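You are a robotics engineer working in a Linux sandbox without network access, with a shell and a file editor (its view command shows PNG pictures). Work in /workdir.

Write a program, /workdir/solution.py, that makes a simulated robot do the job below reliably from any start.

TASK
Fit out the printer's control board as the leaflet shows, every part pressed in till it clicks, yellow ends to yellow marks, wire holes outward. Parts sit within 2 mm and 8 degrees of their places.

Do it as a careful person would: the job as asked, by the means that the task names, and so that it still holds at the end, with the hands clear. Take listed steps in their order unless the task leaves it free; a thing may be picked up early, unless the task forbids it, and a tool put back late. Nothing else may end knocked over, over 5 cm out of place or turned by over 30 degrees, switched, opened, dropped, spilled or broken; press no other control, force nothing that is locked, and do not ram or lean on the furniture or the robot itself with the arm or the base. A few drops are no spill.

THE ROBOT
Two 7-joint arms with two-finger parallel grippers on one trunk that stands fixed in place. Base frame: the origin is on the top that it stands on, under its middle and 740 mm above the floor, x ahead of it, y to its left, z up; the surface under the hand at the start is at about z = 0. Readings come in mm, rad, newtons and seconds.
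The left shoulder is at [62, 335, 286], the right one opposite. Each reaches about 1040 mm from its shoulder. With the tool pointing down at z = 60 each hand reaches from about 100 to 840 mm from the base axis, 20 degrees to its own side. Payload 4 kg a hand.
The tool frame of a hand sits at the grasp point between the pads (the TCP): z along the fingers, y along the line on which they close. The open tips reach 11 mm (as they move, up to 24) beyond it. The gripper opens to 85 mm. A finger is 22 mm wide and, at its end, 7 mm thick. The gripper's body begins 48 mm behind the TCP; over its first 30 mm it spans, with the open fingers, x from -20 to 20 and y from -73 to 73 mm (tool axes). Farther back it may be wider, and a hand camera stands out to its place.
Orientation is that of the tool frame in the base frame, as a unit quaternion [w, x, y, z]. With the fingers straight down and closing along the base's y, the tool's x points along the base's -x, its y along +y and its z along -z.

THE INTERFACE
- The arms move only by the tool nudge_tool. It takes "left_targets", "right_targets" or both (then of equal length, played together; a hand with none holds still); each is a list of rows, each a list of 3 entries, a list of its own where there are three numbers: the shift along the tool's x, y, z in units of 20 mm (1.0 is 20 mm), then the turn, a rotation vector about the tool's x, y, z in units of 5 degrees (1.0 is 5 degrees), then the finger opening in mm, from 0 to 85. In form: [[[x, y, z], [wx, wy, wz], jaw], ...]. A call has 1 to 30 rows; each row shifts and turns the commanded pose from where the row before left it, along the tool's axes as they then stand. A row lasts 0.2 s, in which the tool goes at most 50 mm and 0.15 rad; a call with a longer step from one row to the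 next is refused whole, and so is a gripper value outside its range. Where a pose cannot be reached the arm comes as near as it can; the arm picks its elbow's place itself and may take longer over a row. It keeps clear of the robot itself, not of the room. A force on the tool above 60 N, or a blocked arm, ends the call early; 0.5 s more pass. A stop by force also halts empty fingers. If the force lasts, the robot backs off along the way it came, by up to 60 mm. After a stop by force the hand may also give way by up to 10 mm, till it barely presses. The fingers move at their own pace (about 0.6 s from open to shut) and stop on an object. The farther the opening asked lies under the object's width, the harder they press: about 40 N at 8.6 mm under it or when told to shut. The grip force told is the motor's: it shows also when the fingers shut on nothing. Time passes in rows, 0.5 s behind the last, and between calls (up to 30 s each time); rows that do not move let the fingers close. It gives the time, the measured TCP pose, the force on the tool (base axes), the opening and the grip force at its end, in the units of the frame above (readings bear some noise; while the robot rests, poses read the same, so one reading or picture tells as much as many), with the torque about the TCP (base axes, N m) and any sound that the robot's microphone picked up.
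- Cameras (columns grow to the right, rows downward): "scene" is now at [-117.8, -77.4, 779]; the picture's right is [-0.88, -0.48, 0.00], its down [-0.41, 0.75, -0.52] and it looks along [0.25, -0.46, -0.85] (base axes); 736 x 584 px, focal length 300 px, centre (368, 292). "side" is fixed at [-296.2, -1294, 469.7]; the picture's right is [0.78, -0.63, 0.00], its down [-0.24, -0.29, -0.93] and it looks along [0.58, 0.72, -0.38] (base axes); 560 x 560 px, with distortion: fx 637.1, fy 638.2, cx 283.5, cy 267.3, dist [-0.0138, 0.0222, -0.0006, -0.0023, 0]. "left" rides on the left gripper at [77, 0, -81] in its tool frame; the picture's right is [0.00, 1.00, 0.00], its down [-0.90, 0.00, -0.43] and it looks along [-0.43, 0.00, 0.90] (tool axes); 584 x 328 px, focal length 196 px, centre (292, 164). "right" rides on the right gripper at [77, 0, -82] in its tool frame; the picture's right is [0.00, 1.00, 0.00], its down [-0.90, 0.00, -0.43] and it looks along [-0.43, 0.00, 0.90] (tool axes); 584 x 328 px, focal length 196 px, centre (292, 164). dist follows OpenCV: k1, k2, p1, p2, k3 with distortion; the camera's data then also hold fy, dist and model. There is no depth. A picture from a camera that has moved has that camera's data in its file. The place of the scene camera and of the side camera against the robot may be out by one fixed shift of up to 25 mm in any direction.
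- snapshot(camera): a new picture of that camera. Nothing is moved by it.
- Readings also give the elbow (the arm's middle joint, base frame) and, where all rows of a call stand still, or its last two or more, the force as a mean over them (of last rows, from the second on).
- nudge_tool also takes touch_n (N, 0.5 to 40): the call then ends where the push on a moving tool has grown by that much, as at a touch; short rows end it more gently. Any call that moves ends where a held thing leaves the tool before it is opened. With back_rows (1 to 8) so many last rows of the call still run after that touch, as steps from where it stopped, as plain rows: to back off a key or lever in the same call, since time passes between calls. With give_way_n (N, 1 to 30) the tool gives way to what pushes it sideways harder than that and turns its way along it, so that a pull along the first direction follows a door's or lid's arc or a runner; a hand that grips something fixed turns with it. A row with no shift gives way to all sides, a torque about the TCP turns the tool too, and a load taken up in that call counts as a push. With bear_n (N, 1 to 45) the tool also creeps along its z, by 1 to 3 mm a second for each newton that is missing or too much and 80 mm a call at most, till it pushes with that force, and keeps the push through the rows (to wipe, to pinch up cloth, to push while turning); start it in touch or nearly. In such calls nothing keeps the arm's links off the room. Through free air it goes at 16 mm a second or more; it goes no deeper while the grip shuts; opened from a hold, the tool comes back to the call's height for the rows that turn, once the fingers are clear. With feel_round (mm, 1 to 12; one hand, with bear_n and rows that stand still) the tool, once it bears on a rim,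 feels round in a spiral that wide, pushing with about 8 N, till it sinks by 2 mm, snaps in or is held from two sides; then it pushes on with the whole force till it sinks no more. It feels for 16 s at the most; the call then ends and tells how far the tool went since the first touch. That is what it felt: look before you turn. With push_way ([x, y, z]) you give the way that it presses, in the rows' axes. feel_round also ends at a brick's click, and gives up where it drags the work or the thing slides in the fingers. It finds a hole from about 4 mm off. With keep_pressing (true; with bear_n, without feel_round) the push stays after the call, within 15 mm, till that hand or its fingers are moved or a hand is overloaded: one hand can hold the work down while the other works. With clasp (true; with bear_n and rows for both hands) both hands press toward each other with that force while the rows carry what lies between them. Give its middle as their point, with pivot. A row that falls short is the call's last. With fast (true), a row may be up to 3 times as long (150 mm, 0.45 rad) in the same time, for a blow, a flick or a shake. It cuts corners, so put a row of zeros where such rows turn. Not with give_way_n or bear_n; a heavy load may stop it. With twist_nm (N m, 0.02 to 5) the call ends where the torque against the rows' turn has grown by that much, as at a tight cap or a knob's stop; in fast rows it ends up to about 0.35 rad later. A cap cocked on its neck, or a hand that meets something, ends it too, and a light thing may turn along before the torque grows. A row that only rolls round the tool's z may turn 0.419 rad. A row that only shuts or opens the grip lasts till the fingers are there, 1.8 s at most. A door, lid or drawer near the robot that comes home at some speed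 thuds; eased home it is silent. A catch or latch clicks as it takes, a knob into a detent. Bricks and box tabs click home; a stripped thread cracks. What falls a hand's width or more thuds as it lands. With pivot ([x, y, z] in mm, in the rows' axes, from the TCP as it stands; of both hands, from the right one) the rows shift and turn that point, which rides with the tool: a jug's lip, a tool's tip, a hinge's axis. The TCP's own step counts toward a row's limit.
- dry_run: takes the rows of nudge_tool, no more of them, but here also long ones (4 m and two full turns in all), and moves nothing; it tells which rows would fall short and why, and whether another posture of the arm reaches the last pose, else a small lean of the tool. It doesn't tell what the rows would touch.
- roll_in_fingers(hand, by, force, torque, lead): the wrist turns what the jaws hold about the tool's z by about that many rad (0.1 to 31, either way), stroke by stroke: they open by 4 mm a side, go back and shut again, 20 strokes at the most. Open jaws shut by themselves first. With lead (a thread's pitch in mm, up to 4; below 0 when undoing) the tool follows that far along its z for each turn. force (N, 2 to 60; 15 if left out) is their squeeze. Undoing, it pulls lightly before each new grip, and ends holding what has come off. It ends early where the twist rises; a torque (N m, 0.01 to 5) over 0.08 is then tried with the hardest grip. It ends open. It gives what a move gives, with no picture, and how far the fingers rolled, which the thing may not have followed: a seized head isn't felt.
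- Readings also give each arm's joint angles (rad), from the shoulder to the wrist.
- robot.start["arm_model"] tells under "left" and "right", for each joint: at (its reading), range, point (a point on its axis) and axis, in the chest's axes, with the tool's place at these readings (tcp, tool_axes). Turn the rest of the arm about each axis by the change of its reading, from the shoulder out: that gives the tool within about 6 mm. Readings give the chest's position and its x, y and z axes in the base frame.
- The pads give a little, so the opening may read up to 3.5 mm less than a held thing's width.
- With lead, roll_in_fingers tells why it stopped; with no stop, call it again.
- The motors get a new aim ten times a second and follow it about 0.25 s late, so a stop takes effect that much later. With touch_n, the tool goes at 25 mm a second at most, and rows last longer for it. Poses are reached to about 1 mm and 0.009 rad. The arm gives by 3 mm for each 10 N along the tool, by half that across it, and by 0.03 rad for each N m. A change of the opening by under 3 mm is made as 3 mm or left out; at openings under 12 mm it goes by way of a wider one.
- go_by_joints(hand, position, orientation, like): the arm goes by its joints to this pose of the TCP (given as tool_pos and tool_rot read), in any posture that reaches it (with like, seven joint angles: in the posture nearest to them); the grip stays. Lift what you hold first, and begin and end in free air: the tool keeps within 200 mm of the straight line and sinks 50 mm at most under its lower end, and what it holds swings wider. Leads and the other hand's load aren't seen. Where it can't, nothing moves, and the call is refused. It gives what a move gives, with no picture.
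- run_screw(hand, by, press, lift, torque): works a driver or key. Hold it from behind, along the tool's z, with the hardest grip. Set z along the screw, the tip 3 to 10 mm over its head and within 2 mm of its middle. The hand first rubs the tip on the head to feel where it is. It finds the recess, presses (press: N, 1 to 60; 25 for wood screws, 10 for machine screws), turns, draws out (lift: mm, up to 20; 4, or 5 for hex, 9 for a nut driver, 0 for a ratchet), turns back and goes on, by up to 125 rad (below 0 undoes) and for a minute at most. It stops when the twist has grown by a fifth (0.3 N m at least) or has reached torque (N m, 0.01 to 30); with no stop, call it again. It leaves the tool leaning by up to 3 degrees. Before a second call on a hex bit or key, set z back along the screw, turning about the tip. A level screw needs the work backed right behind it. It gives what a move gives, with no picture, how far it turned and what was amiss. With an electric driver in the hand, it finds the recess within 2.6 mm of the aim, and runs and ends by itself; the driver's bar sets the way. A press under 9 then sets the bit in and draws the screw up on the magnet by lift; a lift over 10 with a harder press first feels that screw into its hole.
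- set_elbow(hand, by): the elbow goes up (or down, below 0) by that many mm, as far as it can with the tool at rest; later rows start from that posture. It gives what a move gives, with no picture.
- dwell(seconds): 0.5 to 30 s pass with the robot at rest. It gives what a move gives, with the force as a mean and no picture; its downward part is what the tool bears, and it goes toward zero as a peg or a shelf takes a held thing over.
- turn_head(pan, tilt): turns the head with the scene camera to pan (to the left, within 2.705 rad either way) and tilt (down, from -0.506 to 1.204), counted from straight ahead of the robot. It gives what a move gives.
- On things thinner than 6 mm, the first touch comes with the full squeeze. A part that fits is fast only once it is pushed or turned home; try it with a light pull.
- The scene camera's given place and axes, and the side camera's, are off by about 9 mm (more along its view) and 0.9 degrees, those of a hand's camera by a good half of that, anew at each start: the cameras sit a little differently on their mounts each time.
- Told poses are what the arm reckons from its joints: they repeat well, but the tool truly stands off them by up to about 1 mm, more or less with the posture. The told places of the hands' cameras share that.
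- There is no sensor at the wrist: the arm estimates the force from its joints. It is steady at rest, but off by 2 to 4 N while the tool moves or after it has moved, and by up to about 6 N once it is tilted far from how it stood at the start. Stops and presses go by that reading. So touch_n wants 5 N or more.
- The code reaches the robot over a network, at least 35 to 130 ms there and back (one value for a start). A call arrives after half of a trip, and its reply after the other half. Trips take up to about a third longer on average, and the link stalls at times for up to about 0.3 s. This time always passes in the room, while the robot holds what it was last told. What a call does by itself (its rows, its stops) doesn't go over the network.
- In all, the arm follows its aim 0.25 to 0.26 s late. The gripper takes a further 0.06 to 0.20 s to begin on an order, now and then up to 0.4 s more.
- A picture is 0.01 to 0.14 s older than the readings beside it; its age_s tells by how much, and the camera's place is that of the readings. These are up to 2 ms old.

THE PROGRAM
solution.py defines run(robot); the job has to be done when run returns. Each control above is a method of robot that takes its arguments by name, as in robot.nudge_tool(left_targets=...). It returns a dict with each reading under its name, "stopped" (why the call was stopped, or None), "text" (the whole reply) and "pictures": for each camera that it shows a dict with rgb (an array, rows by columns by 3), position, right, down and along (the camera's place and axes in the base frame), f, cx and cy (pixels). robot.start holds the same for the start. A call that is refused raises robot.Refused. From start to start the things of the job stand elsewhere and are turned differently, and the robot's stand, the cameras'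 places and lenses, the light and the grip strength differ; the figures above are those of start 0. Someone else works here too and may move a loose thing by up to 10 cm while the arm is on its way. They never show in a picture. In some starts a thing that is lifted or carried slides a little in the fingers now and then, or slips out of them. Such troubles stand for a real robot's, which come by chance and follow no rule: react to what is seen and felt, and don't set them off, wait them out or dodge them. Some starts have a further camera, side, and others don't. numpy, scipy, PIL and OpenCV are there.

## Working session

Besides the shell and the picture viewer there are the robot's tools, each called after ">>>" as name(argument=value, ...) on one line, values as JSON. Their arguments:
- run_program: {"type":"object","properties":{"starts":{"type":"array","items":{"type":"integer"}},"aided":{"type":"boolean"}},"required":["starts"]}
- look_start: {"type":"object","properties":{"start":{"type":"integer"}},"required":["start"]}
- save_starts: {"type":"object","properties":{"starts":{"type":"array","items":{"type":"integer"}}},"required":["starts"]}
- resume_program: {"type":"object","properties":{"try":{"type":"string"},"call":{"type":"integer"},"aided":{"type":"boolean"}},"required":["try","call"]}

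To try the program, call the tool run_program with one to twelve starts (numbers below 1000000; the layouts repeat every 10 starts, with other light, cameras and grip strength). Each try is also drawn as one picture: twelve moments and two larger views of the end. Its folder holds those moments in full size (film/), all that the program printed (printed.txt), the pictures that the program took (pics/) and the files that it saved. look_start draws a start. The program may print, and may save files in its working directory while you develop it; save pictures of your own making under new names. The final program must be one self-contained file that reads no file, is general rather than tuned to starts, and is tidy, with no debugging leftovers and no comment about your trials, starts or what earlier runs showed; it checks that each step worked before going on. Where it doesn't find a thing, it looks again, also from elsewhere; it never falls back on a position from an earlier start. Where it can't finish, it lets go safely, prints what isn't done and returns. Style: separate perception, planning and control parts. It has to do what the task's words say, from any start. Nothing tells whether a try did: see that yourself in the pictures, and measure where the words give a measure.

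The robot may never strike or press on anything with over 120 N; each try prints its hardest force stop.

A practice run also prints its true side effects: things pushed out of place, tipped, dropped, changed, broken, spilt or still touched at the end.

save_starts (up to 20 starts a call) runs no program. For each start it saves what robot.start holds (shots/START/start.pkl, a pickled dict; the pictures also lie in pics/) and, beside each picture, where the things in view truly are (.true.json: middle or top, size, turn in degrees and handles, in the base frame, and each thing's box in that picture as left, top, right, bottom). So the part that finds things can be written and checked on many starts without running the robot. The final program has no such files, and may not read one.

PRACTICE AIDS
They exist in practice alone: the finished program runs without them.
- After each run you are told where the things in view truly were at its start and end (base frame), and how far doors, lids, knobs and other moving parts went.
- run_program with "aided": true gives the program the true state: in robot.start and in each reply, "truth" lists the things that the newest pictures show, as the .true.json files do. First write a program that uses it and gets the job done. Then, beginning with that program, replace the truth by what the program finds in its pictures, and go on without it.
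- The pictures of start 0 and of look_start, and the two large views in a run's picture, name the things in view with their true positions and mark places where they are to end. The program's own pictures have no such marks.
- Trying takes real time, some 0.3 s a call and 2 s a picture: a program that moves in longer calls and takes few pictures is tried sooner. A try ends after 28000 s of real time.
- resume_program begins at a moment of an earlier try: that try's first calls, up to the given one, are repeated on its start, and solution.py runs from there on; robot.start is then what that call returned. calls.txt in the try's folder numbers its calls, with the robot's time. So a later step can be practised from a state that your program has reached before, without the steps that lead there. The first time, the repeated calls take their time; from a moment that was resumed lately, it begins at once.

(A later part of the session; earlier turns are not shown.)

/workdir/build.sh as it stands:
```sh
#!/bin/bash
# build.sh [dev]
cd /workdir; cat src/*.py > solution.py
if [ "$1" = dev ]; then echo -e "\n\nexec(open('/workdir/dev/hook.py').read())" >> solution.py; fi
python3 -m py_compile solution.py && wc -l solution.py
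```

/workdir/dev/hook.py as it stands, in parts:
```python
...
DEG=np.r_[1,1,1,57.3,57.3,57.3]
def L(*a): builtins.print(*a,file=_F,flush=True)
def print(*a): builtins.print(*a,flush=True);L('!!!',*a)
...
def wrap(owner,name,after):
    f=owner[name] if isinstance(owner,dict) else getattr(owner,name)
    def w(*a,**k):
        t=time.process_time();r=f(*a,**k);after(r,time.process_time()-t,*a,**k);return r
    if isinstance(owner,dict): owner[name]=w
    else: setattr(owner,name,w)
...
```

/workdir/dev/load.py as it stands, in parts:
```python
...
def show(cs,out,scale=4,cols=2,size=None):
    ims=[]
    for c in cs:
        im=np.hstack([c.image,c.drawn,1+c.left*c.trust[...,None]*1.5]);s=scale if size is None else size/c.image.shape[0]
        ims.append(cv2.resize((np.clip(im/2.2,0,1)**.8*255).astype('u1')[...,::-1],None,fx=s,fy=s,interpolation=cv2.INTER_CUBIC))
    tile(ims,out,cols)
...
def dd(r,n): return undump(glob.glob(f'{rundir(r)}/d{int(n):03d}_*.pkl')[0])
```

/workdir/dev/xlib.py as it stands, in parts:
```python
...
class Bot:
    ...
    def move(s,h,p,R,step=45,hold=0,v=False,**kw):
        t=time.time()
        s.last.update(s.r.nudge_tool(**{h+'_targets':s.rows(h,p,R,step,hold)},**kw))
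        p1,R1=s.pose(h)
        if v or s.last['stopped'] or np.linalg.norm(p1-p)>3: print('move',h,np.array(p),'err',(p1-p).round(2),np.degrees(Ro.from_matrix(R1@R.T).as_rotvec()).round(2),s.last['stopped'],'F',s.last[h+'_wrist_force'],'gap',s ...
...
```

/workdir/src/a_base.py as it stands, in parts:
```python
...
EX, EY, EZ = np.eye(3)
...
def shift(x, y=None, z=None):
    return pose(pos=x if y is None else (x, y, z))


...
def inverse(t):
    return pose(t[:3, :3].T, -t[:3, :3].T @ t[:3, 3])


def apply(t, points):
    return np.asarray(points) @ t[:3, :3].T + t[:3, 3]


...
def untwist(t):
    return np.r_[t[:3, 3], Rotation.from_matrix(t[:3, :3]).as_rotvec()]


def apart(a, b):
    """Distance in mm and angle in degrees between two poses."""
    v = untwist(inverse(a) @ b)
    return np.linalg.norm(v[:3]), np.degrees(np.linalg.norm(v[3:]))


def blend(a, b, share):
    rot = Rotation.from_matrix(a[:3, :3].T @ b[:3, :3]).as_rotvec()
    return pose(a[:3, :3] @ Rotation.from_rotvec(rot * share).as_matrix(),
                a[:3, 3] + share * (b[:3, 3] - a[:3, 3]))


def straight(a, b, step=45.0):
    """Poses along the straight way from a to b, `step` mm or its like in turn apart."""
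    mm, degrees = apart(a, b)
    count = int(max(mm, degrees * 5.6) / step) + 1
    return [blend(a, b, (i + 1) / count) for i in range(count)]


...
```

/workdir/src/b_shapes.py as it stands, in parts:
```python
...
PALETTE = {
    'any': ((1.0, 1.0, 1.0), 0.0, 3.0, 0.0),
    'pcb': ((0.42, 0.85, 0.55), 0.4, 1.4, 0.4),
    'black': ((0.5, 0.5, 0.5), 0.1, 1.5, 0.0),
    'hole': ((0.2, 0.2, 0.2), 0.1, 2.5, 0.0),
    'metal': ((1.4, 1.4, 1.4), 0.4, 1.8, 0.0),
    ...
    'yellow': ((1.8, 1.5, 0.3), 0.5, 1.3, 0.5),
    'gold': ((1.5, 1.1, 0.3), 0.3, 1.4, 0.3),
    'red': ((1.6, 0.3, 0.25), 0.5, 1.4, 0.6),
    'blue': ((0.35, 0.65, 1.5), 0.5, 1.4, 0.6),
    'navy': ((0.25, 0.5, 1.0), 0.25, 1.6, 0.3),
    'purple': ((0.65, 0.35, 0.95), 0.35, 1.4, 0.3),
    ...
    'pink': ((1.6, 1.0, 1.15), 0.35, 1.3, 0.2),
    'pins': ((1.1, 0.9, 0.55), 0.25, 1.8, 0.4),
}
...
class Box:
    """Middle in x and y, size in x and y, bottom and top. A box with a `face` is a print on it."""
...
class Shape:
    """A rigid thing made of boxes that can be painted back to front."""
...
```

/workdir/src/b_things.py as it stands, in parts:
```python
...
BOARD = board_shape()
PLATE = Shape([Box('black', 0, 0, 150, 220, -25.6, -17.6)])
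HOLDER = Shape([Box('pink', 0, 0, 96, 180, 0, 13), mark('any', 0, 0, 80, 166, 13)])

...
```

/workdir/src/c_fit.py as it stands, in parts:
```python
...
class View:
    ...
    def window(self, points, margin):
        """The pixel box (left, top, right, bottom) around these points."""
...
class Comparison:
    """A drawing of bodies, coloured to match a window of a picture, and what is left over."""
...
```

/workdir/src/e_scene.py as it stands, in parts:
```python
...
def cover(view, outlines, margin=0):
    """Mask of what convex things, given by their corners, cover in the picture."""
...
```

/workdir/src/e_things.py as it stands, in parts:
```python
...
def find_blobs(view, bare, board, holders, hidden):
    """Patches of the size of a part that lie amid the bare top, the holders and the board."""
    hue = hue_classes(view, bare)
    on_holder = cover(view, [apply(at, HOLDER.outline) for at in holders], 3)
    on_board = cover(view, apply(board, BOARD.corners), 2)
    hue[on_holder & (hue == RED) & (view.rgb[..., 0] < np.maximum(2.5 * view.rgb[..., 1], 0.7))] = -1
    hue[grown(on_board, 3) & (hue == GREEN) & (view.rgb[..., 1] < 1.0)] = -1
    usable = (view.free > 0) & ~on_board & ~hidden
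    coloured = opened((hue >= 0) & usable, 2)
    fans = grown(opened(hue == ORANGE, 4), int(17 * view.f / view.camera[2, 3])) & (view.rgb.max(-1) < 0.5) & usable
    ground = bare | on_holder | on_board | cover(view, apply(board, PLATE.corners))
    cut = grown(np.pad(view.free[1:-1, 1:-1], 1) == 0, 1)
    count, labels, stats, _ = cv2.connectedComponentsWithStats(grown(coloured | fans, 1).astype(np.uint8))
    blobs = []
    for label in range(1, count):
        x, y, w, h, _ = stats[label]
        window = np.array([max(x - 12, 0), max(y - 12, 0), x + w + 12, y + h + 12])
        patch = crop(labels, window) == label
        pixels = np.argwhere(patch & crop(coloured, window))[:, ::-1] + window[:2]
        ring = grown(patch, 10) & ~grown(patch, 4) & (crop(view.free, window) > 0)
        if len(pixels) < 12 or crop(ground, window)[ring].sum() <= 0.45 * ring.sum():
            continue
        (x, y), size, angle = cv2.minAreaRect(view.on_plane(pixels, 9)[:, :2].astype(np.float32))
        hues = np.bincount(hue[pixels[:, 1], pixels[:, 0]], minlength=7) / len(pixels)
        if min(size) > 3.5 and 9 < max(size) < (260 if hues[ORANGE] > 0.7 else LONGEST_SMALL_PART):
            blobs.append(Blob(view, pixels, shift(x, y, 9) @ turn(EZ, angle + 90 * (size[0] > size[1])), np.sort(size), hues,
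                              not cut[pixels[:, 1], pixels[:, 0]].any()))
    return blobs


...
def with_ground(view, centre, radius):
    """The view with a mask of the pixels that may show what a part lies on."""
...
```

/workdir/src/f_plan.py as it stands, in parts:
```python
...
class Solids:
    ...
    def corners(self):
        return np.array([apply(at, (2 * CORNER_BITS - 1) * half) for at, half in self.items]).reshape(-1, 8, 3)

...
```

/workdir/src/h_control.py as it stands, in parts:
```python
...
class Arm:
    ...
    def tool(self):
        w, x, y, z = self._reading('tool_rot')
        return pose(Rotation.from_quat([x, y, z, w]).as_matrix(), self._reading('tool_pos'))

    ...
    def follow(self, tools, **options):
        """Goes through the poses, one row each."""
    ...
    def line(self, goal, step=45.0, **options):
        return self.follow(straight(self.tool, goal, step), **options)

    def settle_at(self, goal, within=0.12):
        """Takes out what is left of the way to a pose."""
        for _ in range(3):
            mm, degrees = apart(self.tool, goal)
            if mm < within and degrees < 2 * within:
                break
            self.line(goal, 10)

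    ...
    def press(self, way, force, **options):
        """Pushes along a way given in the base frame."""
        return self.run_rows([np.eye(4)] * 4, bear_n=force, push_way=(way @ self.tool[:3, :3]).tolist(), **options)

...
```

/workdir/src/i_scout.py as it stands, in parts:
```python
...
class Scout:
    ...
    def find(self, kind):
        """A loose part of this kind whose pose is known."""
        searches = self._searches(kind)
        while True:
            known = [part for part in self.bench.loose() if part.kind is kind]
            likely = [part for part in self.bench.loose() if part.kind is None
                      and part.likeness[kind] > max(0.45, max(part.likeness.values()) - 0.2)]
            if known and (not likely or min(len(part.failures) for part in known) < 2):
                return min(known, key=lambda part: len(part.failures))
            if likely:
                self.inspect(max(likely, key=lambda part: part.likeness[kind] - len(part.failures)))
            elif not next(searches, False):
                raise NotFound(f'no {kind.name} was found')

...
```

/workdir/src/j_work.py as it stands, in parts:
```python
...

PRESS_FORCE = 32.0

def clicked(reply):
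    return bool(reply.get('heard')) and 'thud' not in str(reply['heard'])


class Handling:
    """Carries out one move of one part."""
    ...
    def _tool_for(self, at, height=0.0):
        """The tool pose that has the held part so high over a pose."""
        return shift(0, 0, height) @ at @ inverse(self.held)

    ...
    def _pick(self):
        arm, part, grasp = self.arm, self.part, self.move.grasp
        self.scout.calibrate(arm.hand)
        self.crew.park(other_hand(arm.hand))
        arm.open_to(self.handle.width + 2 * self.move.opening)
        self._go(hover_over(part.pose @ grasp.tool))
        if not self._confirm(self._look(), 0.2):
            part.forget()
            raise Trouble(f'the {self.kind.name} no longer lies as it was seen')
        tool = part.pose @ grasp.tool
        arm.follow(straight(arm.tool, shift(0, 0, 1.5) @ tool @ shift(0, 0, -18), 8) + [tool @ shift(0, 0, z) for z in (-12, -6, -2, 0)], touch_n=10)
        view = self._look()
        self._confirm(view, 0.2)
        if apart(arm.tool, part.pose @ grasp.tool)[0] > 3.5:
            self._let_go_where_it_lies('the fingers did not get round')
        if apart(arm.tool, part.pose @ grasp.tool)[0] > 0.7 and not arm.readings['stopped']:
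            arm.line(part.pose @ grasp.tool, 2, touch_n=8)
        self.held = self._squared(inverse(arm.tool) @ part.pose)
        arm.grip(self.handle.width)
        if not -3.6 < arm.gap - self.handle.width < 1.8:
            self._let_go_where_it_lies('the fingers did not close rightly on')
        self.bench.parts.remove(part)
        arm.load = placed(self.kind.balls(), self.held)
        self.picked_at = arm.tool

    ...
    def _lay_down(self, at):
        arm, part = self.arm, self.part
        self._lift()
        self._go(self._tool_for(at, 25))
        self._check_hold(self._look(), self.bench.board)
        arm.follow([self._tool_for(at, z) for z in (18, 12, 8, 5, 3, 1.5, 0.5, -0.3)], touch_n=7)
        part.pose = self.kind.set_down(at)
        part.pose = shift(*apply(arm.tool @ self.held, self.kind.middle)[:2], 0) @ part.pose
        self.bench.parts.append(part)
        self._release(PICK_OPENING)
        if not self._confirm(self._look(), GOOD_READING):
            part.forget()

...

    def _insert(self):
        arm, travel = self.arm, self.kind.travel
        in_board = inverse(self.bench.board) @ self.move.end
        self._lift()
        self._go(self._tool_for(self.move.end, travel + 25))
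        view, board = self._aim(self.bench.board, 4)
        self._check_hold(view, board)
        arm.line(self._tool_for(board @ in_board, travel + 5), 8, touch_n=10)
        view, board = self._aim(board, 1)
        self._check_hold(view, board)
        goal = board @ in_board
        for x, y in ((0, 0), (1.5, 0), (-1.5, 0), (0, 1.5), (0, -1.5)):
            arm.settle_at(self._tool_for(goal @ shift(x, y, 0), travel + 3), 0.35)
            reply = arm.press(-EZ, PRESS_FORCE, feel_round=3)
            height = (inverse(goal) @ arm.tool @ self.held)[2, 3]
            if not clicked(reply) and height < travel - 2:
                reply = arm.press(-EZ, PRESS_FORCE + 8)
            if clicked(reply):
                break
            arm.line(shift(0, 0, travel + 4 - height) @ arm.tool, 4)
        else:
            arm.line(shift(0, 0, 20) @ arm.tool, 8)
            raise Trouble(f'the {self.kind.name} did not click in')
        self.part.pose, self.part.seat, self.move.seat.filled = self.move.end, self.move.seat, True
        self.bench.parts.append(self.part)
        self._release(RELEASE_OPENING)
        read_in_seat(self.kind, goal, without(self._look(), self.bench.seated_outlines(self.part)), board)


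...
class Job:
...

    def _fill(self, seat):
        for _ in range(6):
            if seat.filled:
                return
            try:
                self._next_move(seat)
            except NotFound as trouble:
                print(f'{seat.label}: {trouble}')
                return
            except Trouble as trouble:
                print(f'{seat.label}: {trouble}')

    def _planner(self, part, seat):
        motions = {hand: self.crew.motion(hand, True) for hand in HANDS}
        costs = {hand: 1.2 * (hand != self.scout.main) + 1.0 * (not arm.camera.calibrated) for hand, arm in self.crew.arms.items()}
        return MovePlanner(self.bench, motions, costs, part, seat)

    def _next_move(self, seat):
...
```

View /workdir/pics/m2.png

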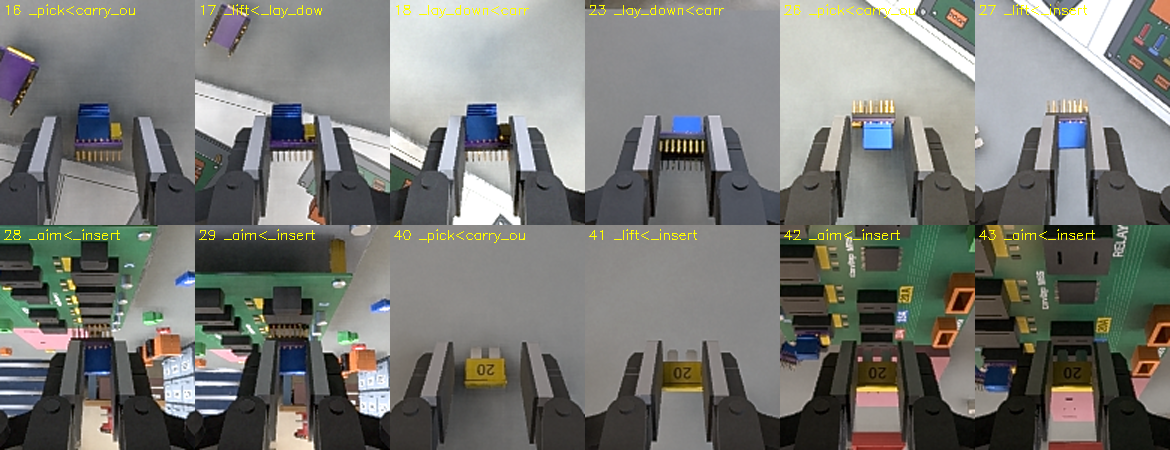

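View /workdir/pics/m.png

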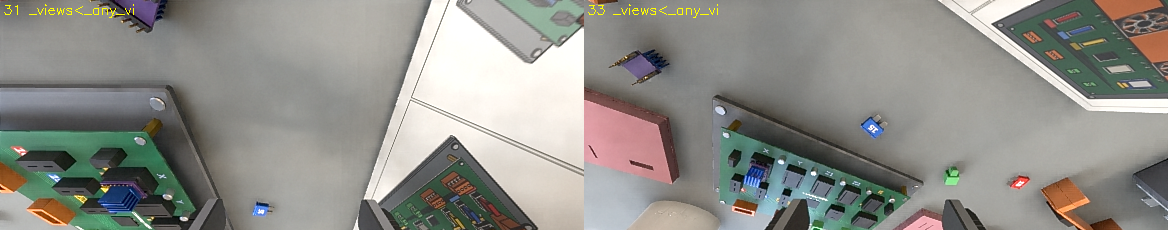

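```bash
cd /workdir/dev && grep -B7 -A8 'd016_hand' ../runs/016_start0/log.txt | cut -c1-200; grep -B12 -A3 'REFUSED' ../runs/016_start0/log.txt | cut -c1-140|tail -9; free -m; cat /sys/fs/cgroup/memory.max; python3 - <<'E'
from load import *
cs=[]
for n in (17,19,20):
    (k,at,v),r=dd('16.0',n);w=v.window(apply(r.pose,k.shape.outline),10);v=with_ground(v,apply(at,k.middle),k.shape.radius)
    c=Comparison(v,w,[(k.shape,r.pose)],true_colours=True);cs.append(c)
    c2=Comparison(v,w,[(k.shape,r.pose)]);print([(list(PALETTE)[c2.materials[i]],col.round(1).tolist()) for i,col in c2.colours.items() if c2.cover[...,i].sum()>25])
show(cs,'m.png',cols=2,size=180)
E
```

```text
  HAND d015_hand 22 [-1.3  0.1  1.8 -1.3  0.3  0.6] expl 0.68 0.0s TRUE stepper driver d[-0.1  1.9  1.4] yaw83.0 tilt179
    #90 189 nu2 r [ 408.6 -400.8  127.2] F [-1.1  0.3 -1. ] g 20.3    _lay_down<carry_out
    #91 193 go r [ 308.2 -616.7  176.5] F [-0.4  0.   0.6] g 20.3    swing<_lay_down
    #92 194 go r [ 316.1 -622.8  221. ] F [-0.1  0.1  0.6] g 20.3    swing<_lay_down
    #93 199 go r [  88.4 -692.   115.1] F [ 1.  -1.1 -0.1] g 20.3    swing<_lay_down
    #94 200 nu2 r [  88.8 -692.    44.9] F [-1.  -1.4  1. ] g 20.3    _lay_down<carry_out
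   view 23 _lay_down<carry_out
  HAND d016_hand 23 [ 1.8 -0.1 -2.9 -0.7  2.6 -0.2] expl -0.15 0.1s TRUE stepper driver d[ 1.6 -0.1  1.6] yaw-178.0 tilt100
    #96 202 nu8 r [  88.7 -692.4   30.2] F [ 0.  -1.   2.3] g 20.3 {'touch_n': 7} stopped in row 5 (right hand): the force on the tool changed by as much as was asked; the commanded pose now lies on t
    #97 203 nu2 r [  88.6 -691.5   30.7] F [ 1.4 -1.9  3.9] g 33.6    open_to<_release
    #98 204 nu5 r [ 118.6 -691.7   45.7] F [-0.6 -1.1  0.1] g 33.6    _release<_lay_down
   view 24 _lay_down<carry_out
  CONF d017_conf 24 [ 2.6  0.7 -0.3] 4.4deg expl -0.04 TRUE stepper driver d[ 4.  -0.2 -0. ] yaw154.0 tilt100
 MOVE d018_plan X stepper driver [ 403.2 -549.8    7.2] right h0 tilt 52>48 cost 4.5 [4.  3.1] SEAT 0.9s pad [-4.2  0.  27.7]
    #100 207 nu2 r [ 117.9 -691.6   45.6] F [-0.5 -1.2  0.2] g 24.5    open_to<_pick
    #101 208 nu2 r [ 118.1 -691.4  105.9] F [ 0.4 -0.9  0.2] g 24.5    _pick<carry_out
   view 27 _lift<_insert
  HAND d021_hand 27 [-0.7 -0.5  2.3  0.3  2.4 -0.6] expl -0.37 0.1s TRUE stepper driver d[-0.3  0.6  0.3] yaw51.0 tilt100
    #114 233 nu2 r [ 388.8 -568.2  122.5] F [-1.9 -0.3 -0.4] g 13.3    _insert<carry_out
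    #115 235 go r [ 446.  -509.4  169.9] F [-0.9 -1.3  0.7] g 13.3    swing<_insert
    #116 237 go r [ 525.8 -462.2  451.2] F [-1.8  0.  -0.9] g 13.3    swing<_insert
    REFUSED go_by_joints it found no way there; nothing moved
    #118 241 nu15 r [ 410.7 -573.6  166. ] F [-1.4 -1.6 -0.4] g 13.3    swing<_insert
    #119 244 go r [ 197.2 -597.8  281.2] F [-1.2 -2.7 -2. ] g 13.3    swing<_insert
    #120 247 go r [ 284.2 -396.   129.6] F [-0.9 -2.6  0.8] g 13.3    swing<_insert
               total        used        free      shared  buff/cache   available
Mem:            3984         347        3509          13         348        3637
Swap:              0           0           0
[('purple', [0.5, 1.0, 2.3]), ('purple', [0.9, 0.8, 0.7]), ('navy', [0.8, 1.0, 1.5]), ('black', [0.7, 0.7, 0.9]), ('black', [0.5, 0.6, 0.8]), ('pins', [0.4, 0.3, 0.3])]
[('purple', [1.4, 1.1, 1.6]), ('navy', [0.8, 1.5, 2.8]), ('navy', [0.2, 0.4, 0.8]), ('black', [0.9, 0.8, 0.8]), ('pins', [2.5, 2.2, 1.6])]
[('purple', [1.3, 1.1, 1.4]), ('navy', [0.8, 1.5, 2.8]), ('black', [0.9, 0.8, 0.8]), ('pins', [1.8, 1.4, 0.8])]cat: /sys/fs/cgroup/memory.max: No such file or directory
```

View /workdir/pics/m.png

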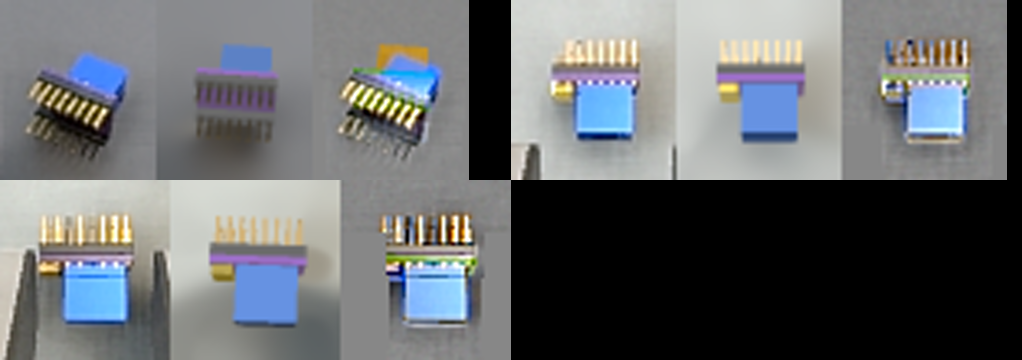

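```bash
cd /workdir && cat > dev/sub.py <<'E'
def sub(f,a,b):
    f='/workdir/src/'+f;s=open(f).read();assert s.count(a)==1,(f,a,s.count(a));open(f,'w').write(s.replace(a,b))
def cut(f,a,b,new):
    f='/workdir/src/'+f;s=open(f).read();assert s.count(a)==1,(f,a,s.count(a));i=s.index(a);j=s.index(b,i+len(a)) if b else len(s);open(f,'w').write(s[:i]+new+s[j:])
E
cd dev; python3 - <<'E'
from sub import *
sub('b_shapes.py',"'navy': ((0.25, 0.5, 1.0), 0.25, 1.6, 0.3)","'navy': ((0.25, 0.5, 1.0), 0.25, 2.8, 0.3)")
sub('b_shapes.py',"'gold': ((1.5, 1.1, 0.3), 0.3, 1.4, 0.3)","'gold': ((1.5, 1.1, 0.3), 0.3, 1.8, 0.4)")
sub('b_shapes.py',"0.25, 1.8, 0.4)","0.25, 2.4, 0.4)")
sub('b_things.py',"PLATE = Shape([Box('black', 0, 0, 150, 220, -25.6, -17.6)])","PLATE = Shape([Box('black', 0, 0, 150, 220, -25.6, -17.6)]\n              + [Box('gold', x, y, 7, 7, -17.6, -1.6) for x in (-58, 58) for y in (-91, 91)])")
sub('e_things.py',"on_board = cover(view, apply(board, BOARD.corners), 2)","on_board = cover(view, apply(board, np.vstack([BOARD.corners, PLATE.corners[1:]])), 2)")
sub('h_control.py','''    def settle_at(''','''    def feel_along(self, tools, force):
        """Goes through the poses up to a touch, which counts once it is felt twice. Gives the way that is left."""
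        stopped = self.follow(tools, touch_n=force)['stopped']
        if stopped and apart(self.tool, tools[-1])[0] > 1.5:
            nearest = np.argmin([apart(self.tool, tool)[0] for tool in tools])
            self.line(blend(self.tool, tools[0], min(1, 2 / (apart(self.tool, tools[0])[0] + 0.1))))
            self.follow(tools[nearest:], touch_n=force)
        return apart(self.tool, tools[-1])[0]

    def settle_at(''')
sub('j_work.py',"arm.follow(straight(arm.tool, shift(0, 0, 1.5) @ tool @ shift(0, 0, -18), 8) + [tool @ shift(0, 0, z) for z in (-12, -6, -2, 0)], touch_n=10)",
 "arm.feel_along([shift(0, 0, up) @ tool @ shift(0, 0, -back) for up, back in ((3, 26), (2, 20), (1, 14), (0.5, 9), (0, 5), (0, 2), (0, 0))], 11)")
sub('j_work.py',"2, touch_n=8)","2, touch_n=10)")
sub('j_work.py',"arm.follow([self._tool_for(at, z) for z in (18, 12, 8, 5, 3, 1.5, 0.5, -0.3)], touch_n=7)","arm.feel_along([self._tool_for(at, z) for z in (19, 14, 10, 7, 4.5, 2.5, 1, 0, -0.5)], 10)")
sub('j_work.py',"arm.line(self._tool_for(board @ in_board, travel + 5), 8, touch_n=10)","arm.feel_along([self._tool_for(board @ in_board, travel + z) for z in (20, 15, 10, 7, 5)], 11)")
cut('j_work.py',"        for x, y in ((0, 0), (1.5, 0)","        else:\n",'''        for x, y, spiral in ((0, 0, 0), (0, 0, 4), (1.5, 1.5, 6), (-1.5, -1.5, 6)):
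            arm.settle_at(self._tool_for(goal @ shift(x, y, 0), travel + 3), 0.4)
            reply = arm.press(-EZ, PRESS_FORCE, feel_round=spiral) if spiral else arm.press(-EZ, PROBE_FORCE)
            if not clicked(reply) and self._height(goal) < travel - 1.8:
                reply = arm.press(-EZ, PRESS_FORCE)
            if clicked(reply):
                break
            arm.line(shift(0, 0, travel + 4 - self._height(goal)) @ arm.tool, 4)
''')
sub('j_work.py',"    def _insert(self):","""    def _height(self, goal):
        return (inverse(goal) @ self.arm.tool @ self.held)[2, 3]

    def _insert(self):""")
sub('j_work.py',"PRESS_FORCE = 32.0","PROBE_FORCE, PRESS_FORCE = 15.0, 34.0")
sub('i_scout.py',"return min(known, key=","return min(reversed(known), key=")
cut('j_work.py',"    def _fill(self, seat):","    def _planner",'''    def _fill(self, seat):
        troubles = 0
        for _ in range(12):
            if seat.filled or troubles == 5:
                return
            try:
                self._next_move(seat)
            except Trouble as trouble:
                print(f'{seat.label}: {trouble}')
                troubles = 5 if isinstance(trouble, NotFound) else troubles + 1

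''')
E
cat > extra.py <<'E'
wrap(Handling,'_height',lambda r,t,s,g:L('   height',np.round(r-s.kind.travel,1),'at',untwist(inverse(g)@s.arm.tool@s.held)*DEG))
_rel=Handling._release
def _r(s,o):
    if s.part.seat: L('   final',untwist(inverse(s.move.end)@s.arm.tool@s.held)*DEG)
    _rel(s,o)
Handling._release=_r
E
cd ..; ./build.sh dev; (sleep 900; free -m > /tmp/free.txt; ps aux --sort=-rss | head -14 | cut -c1-120 >> /tmp/free.txt) > /dev/null 2>&1 &
```

```text
2582 solution.py
```

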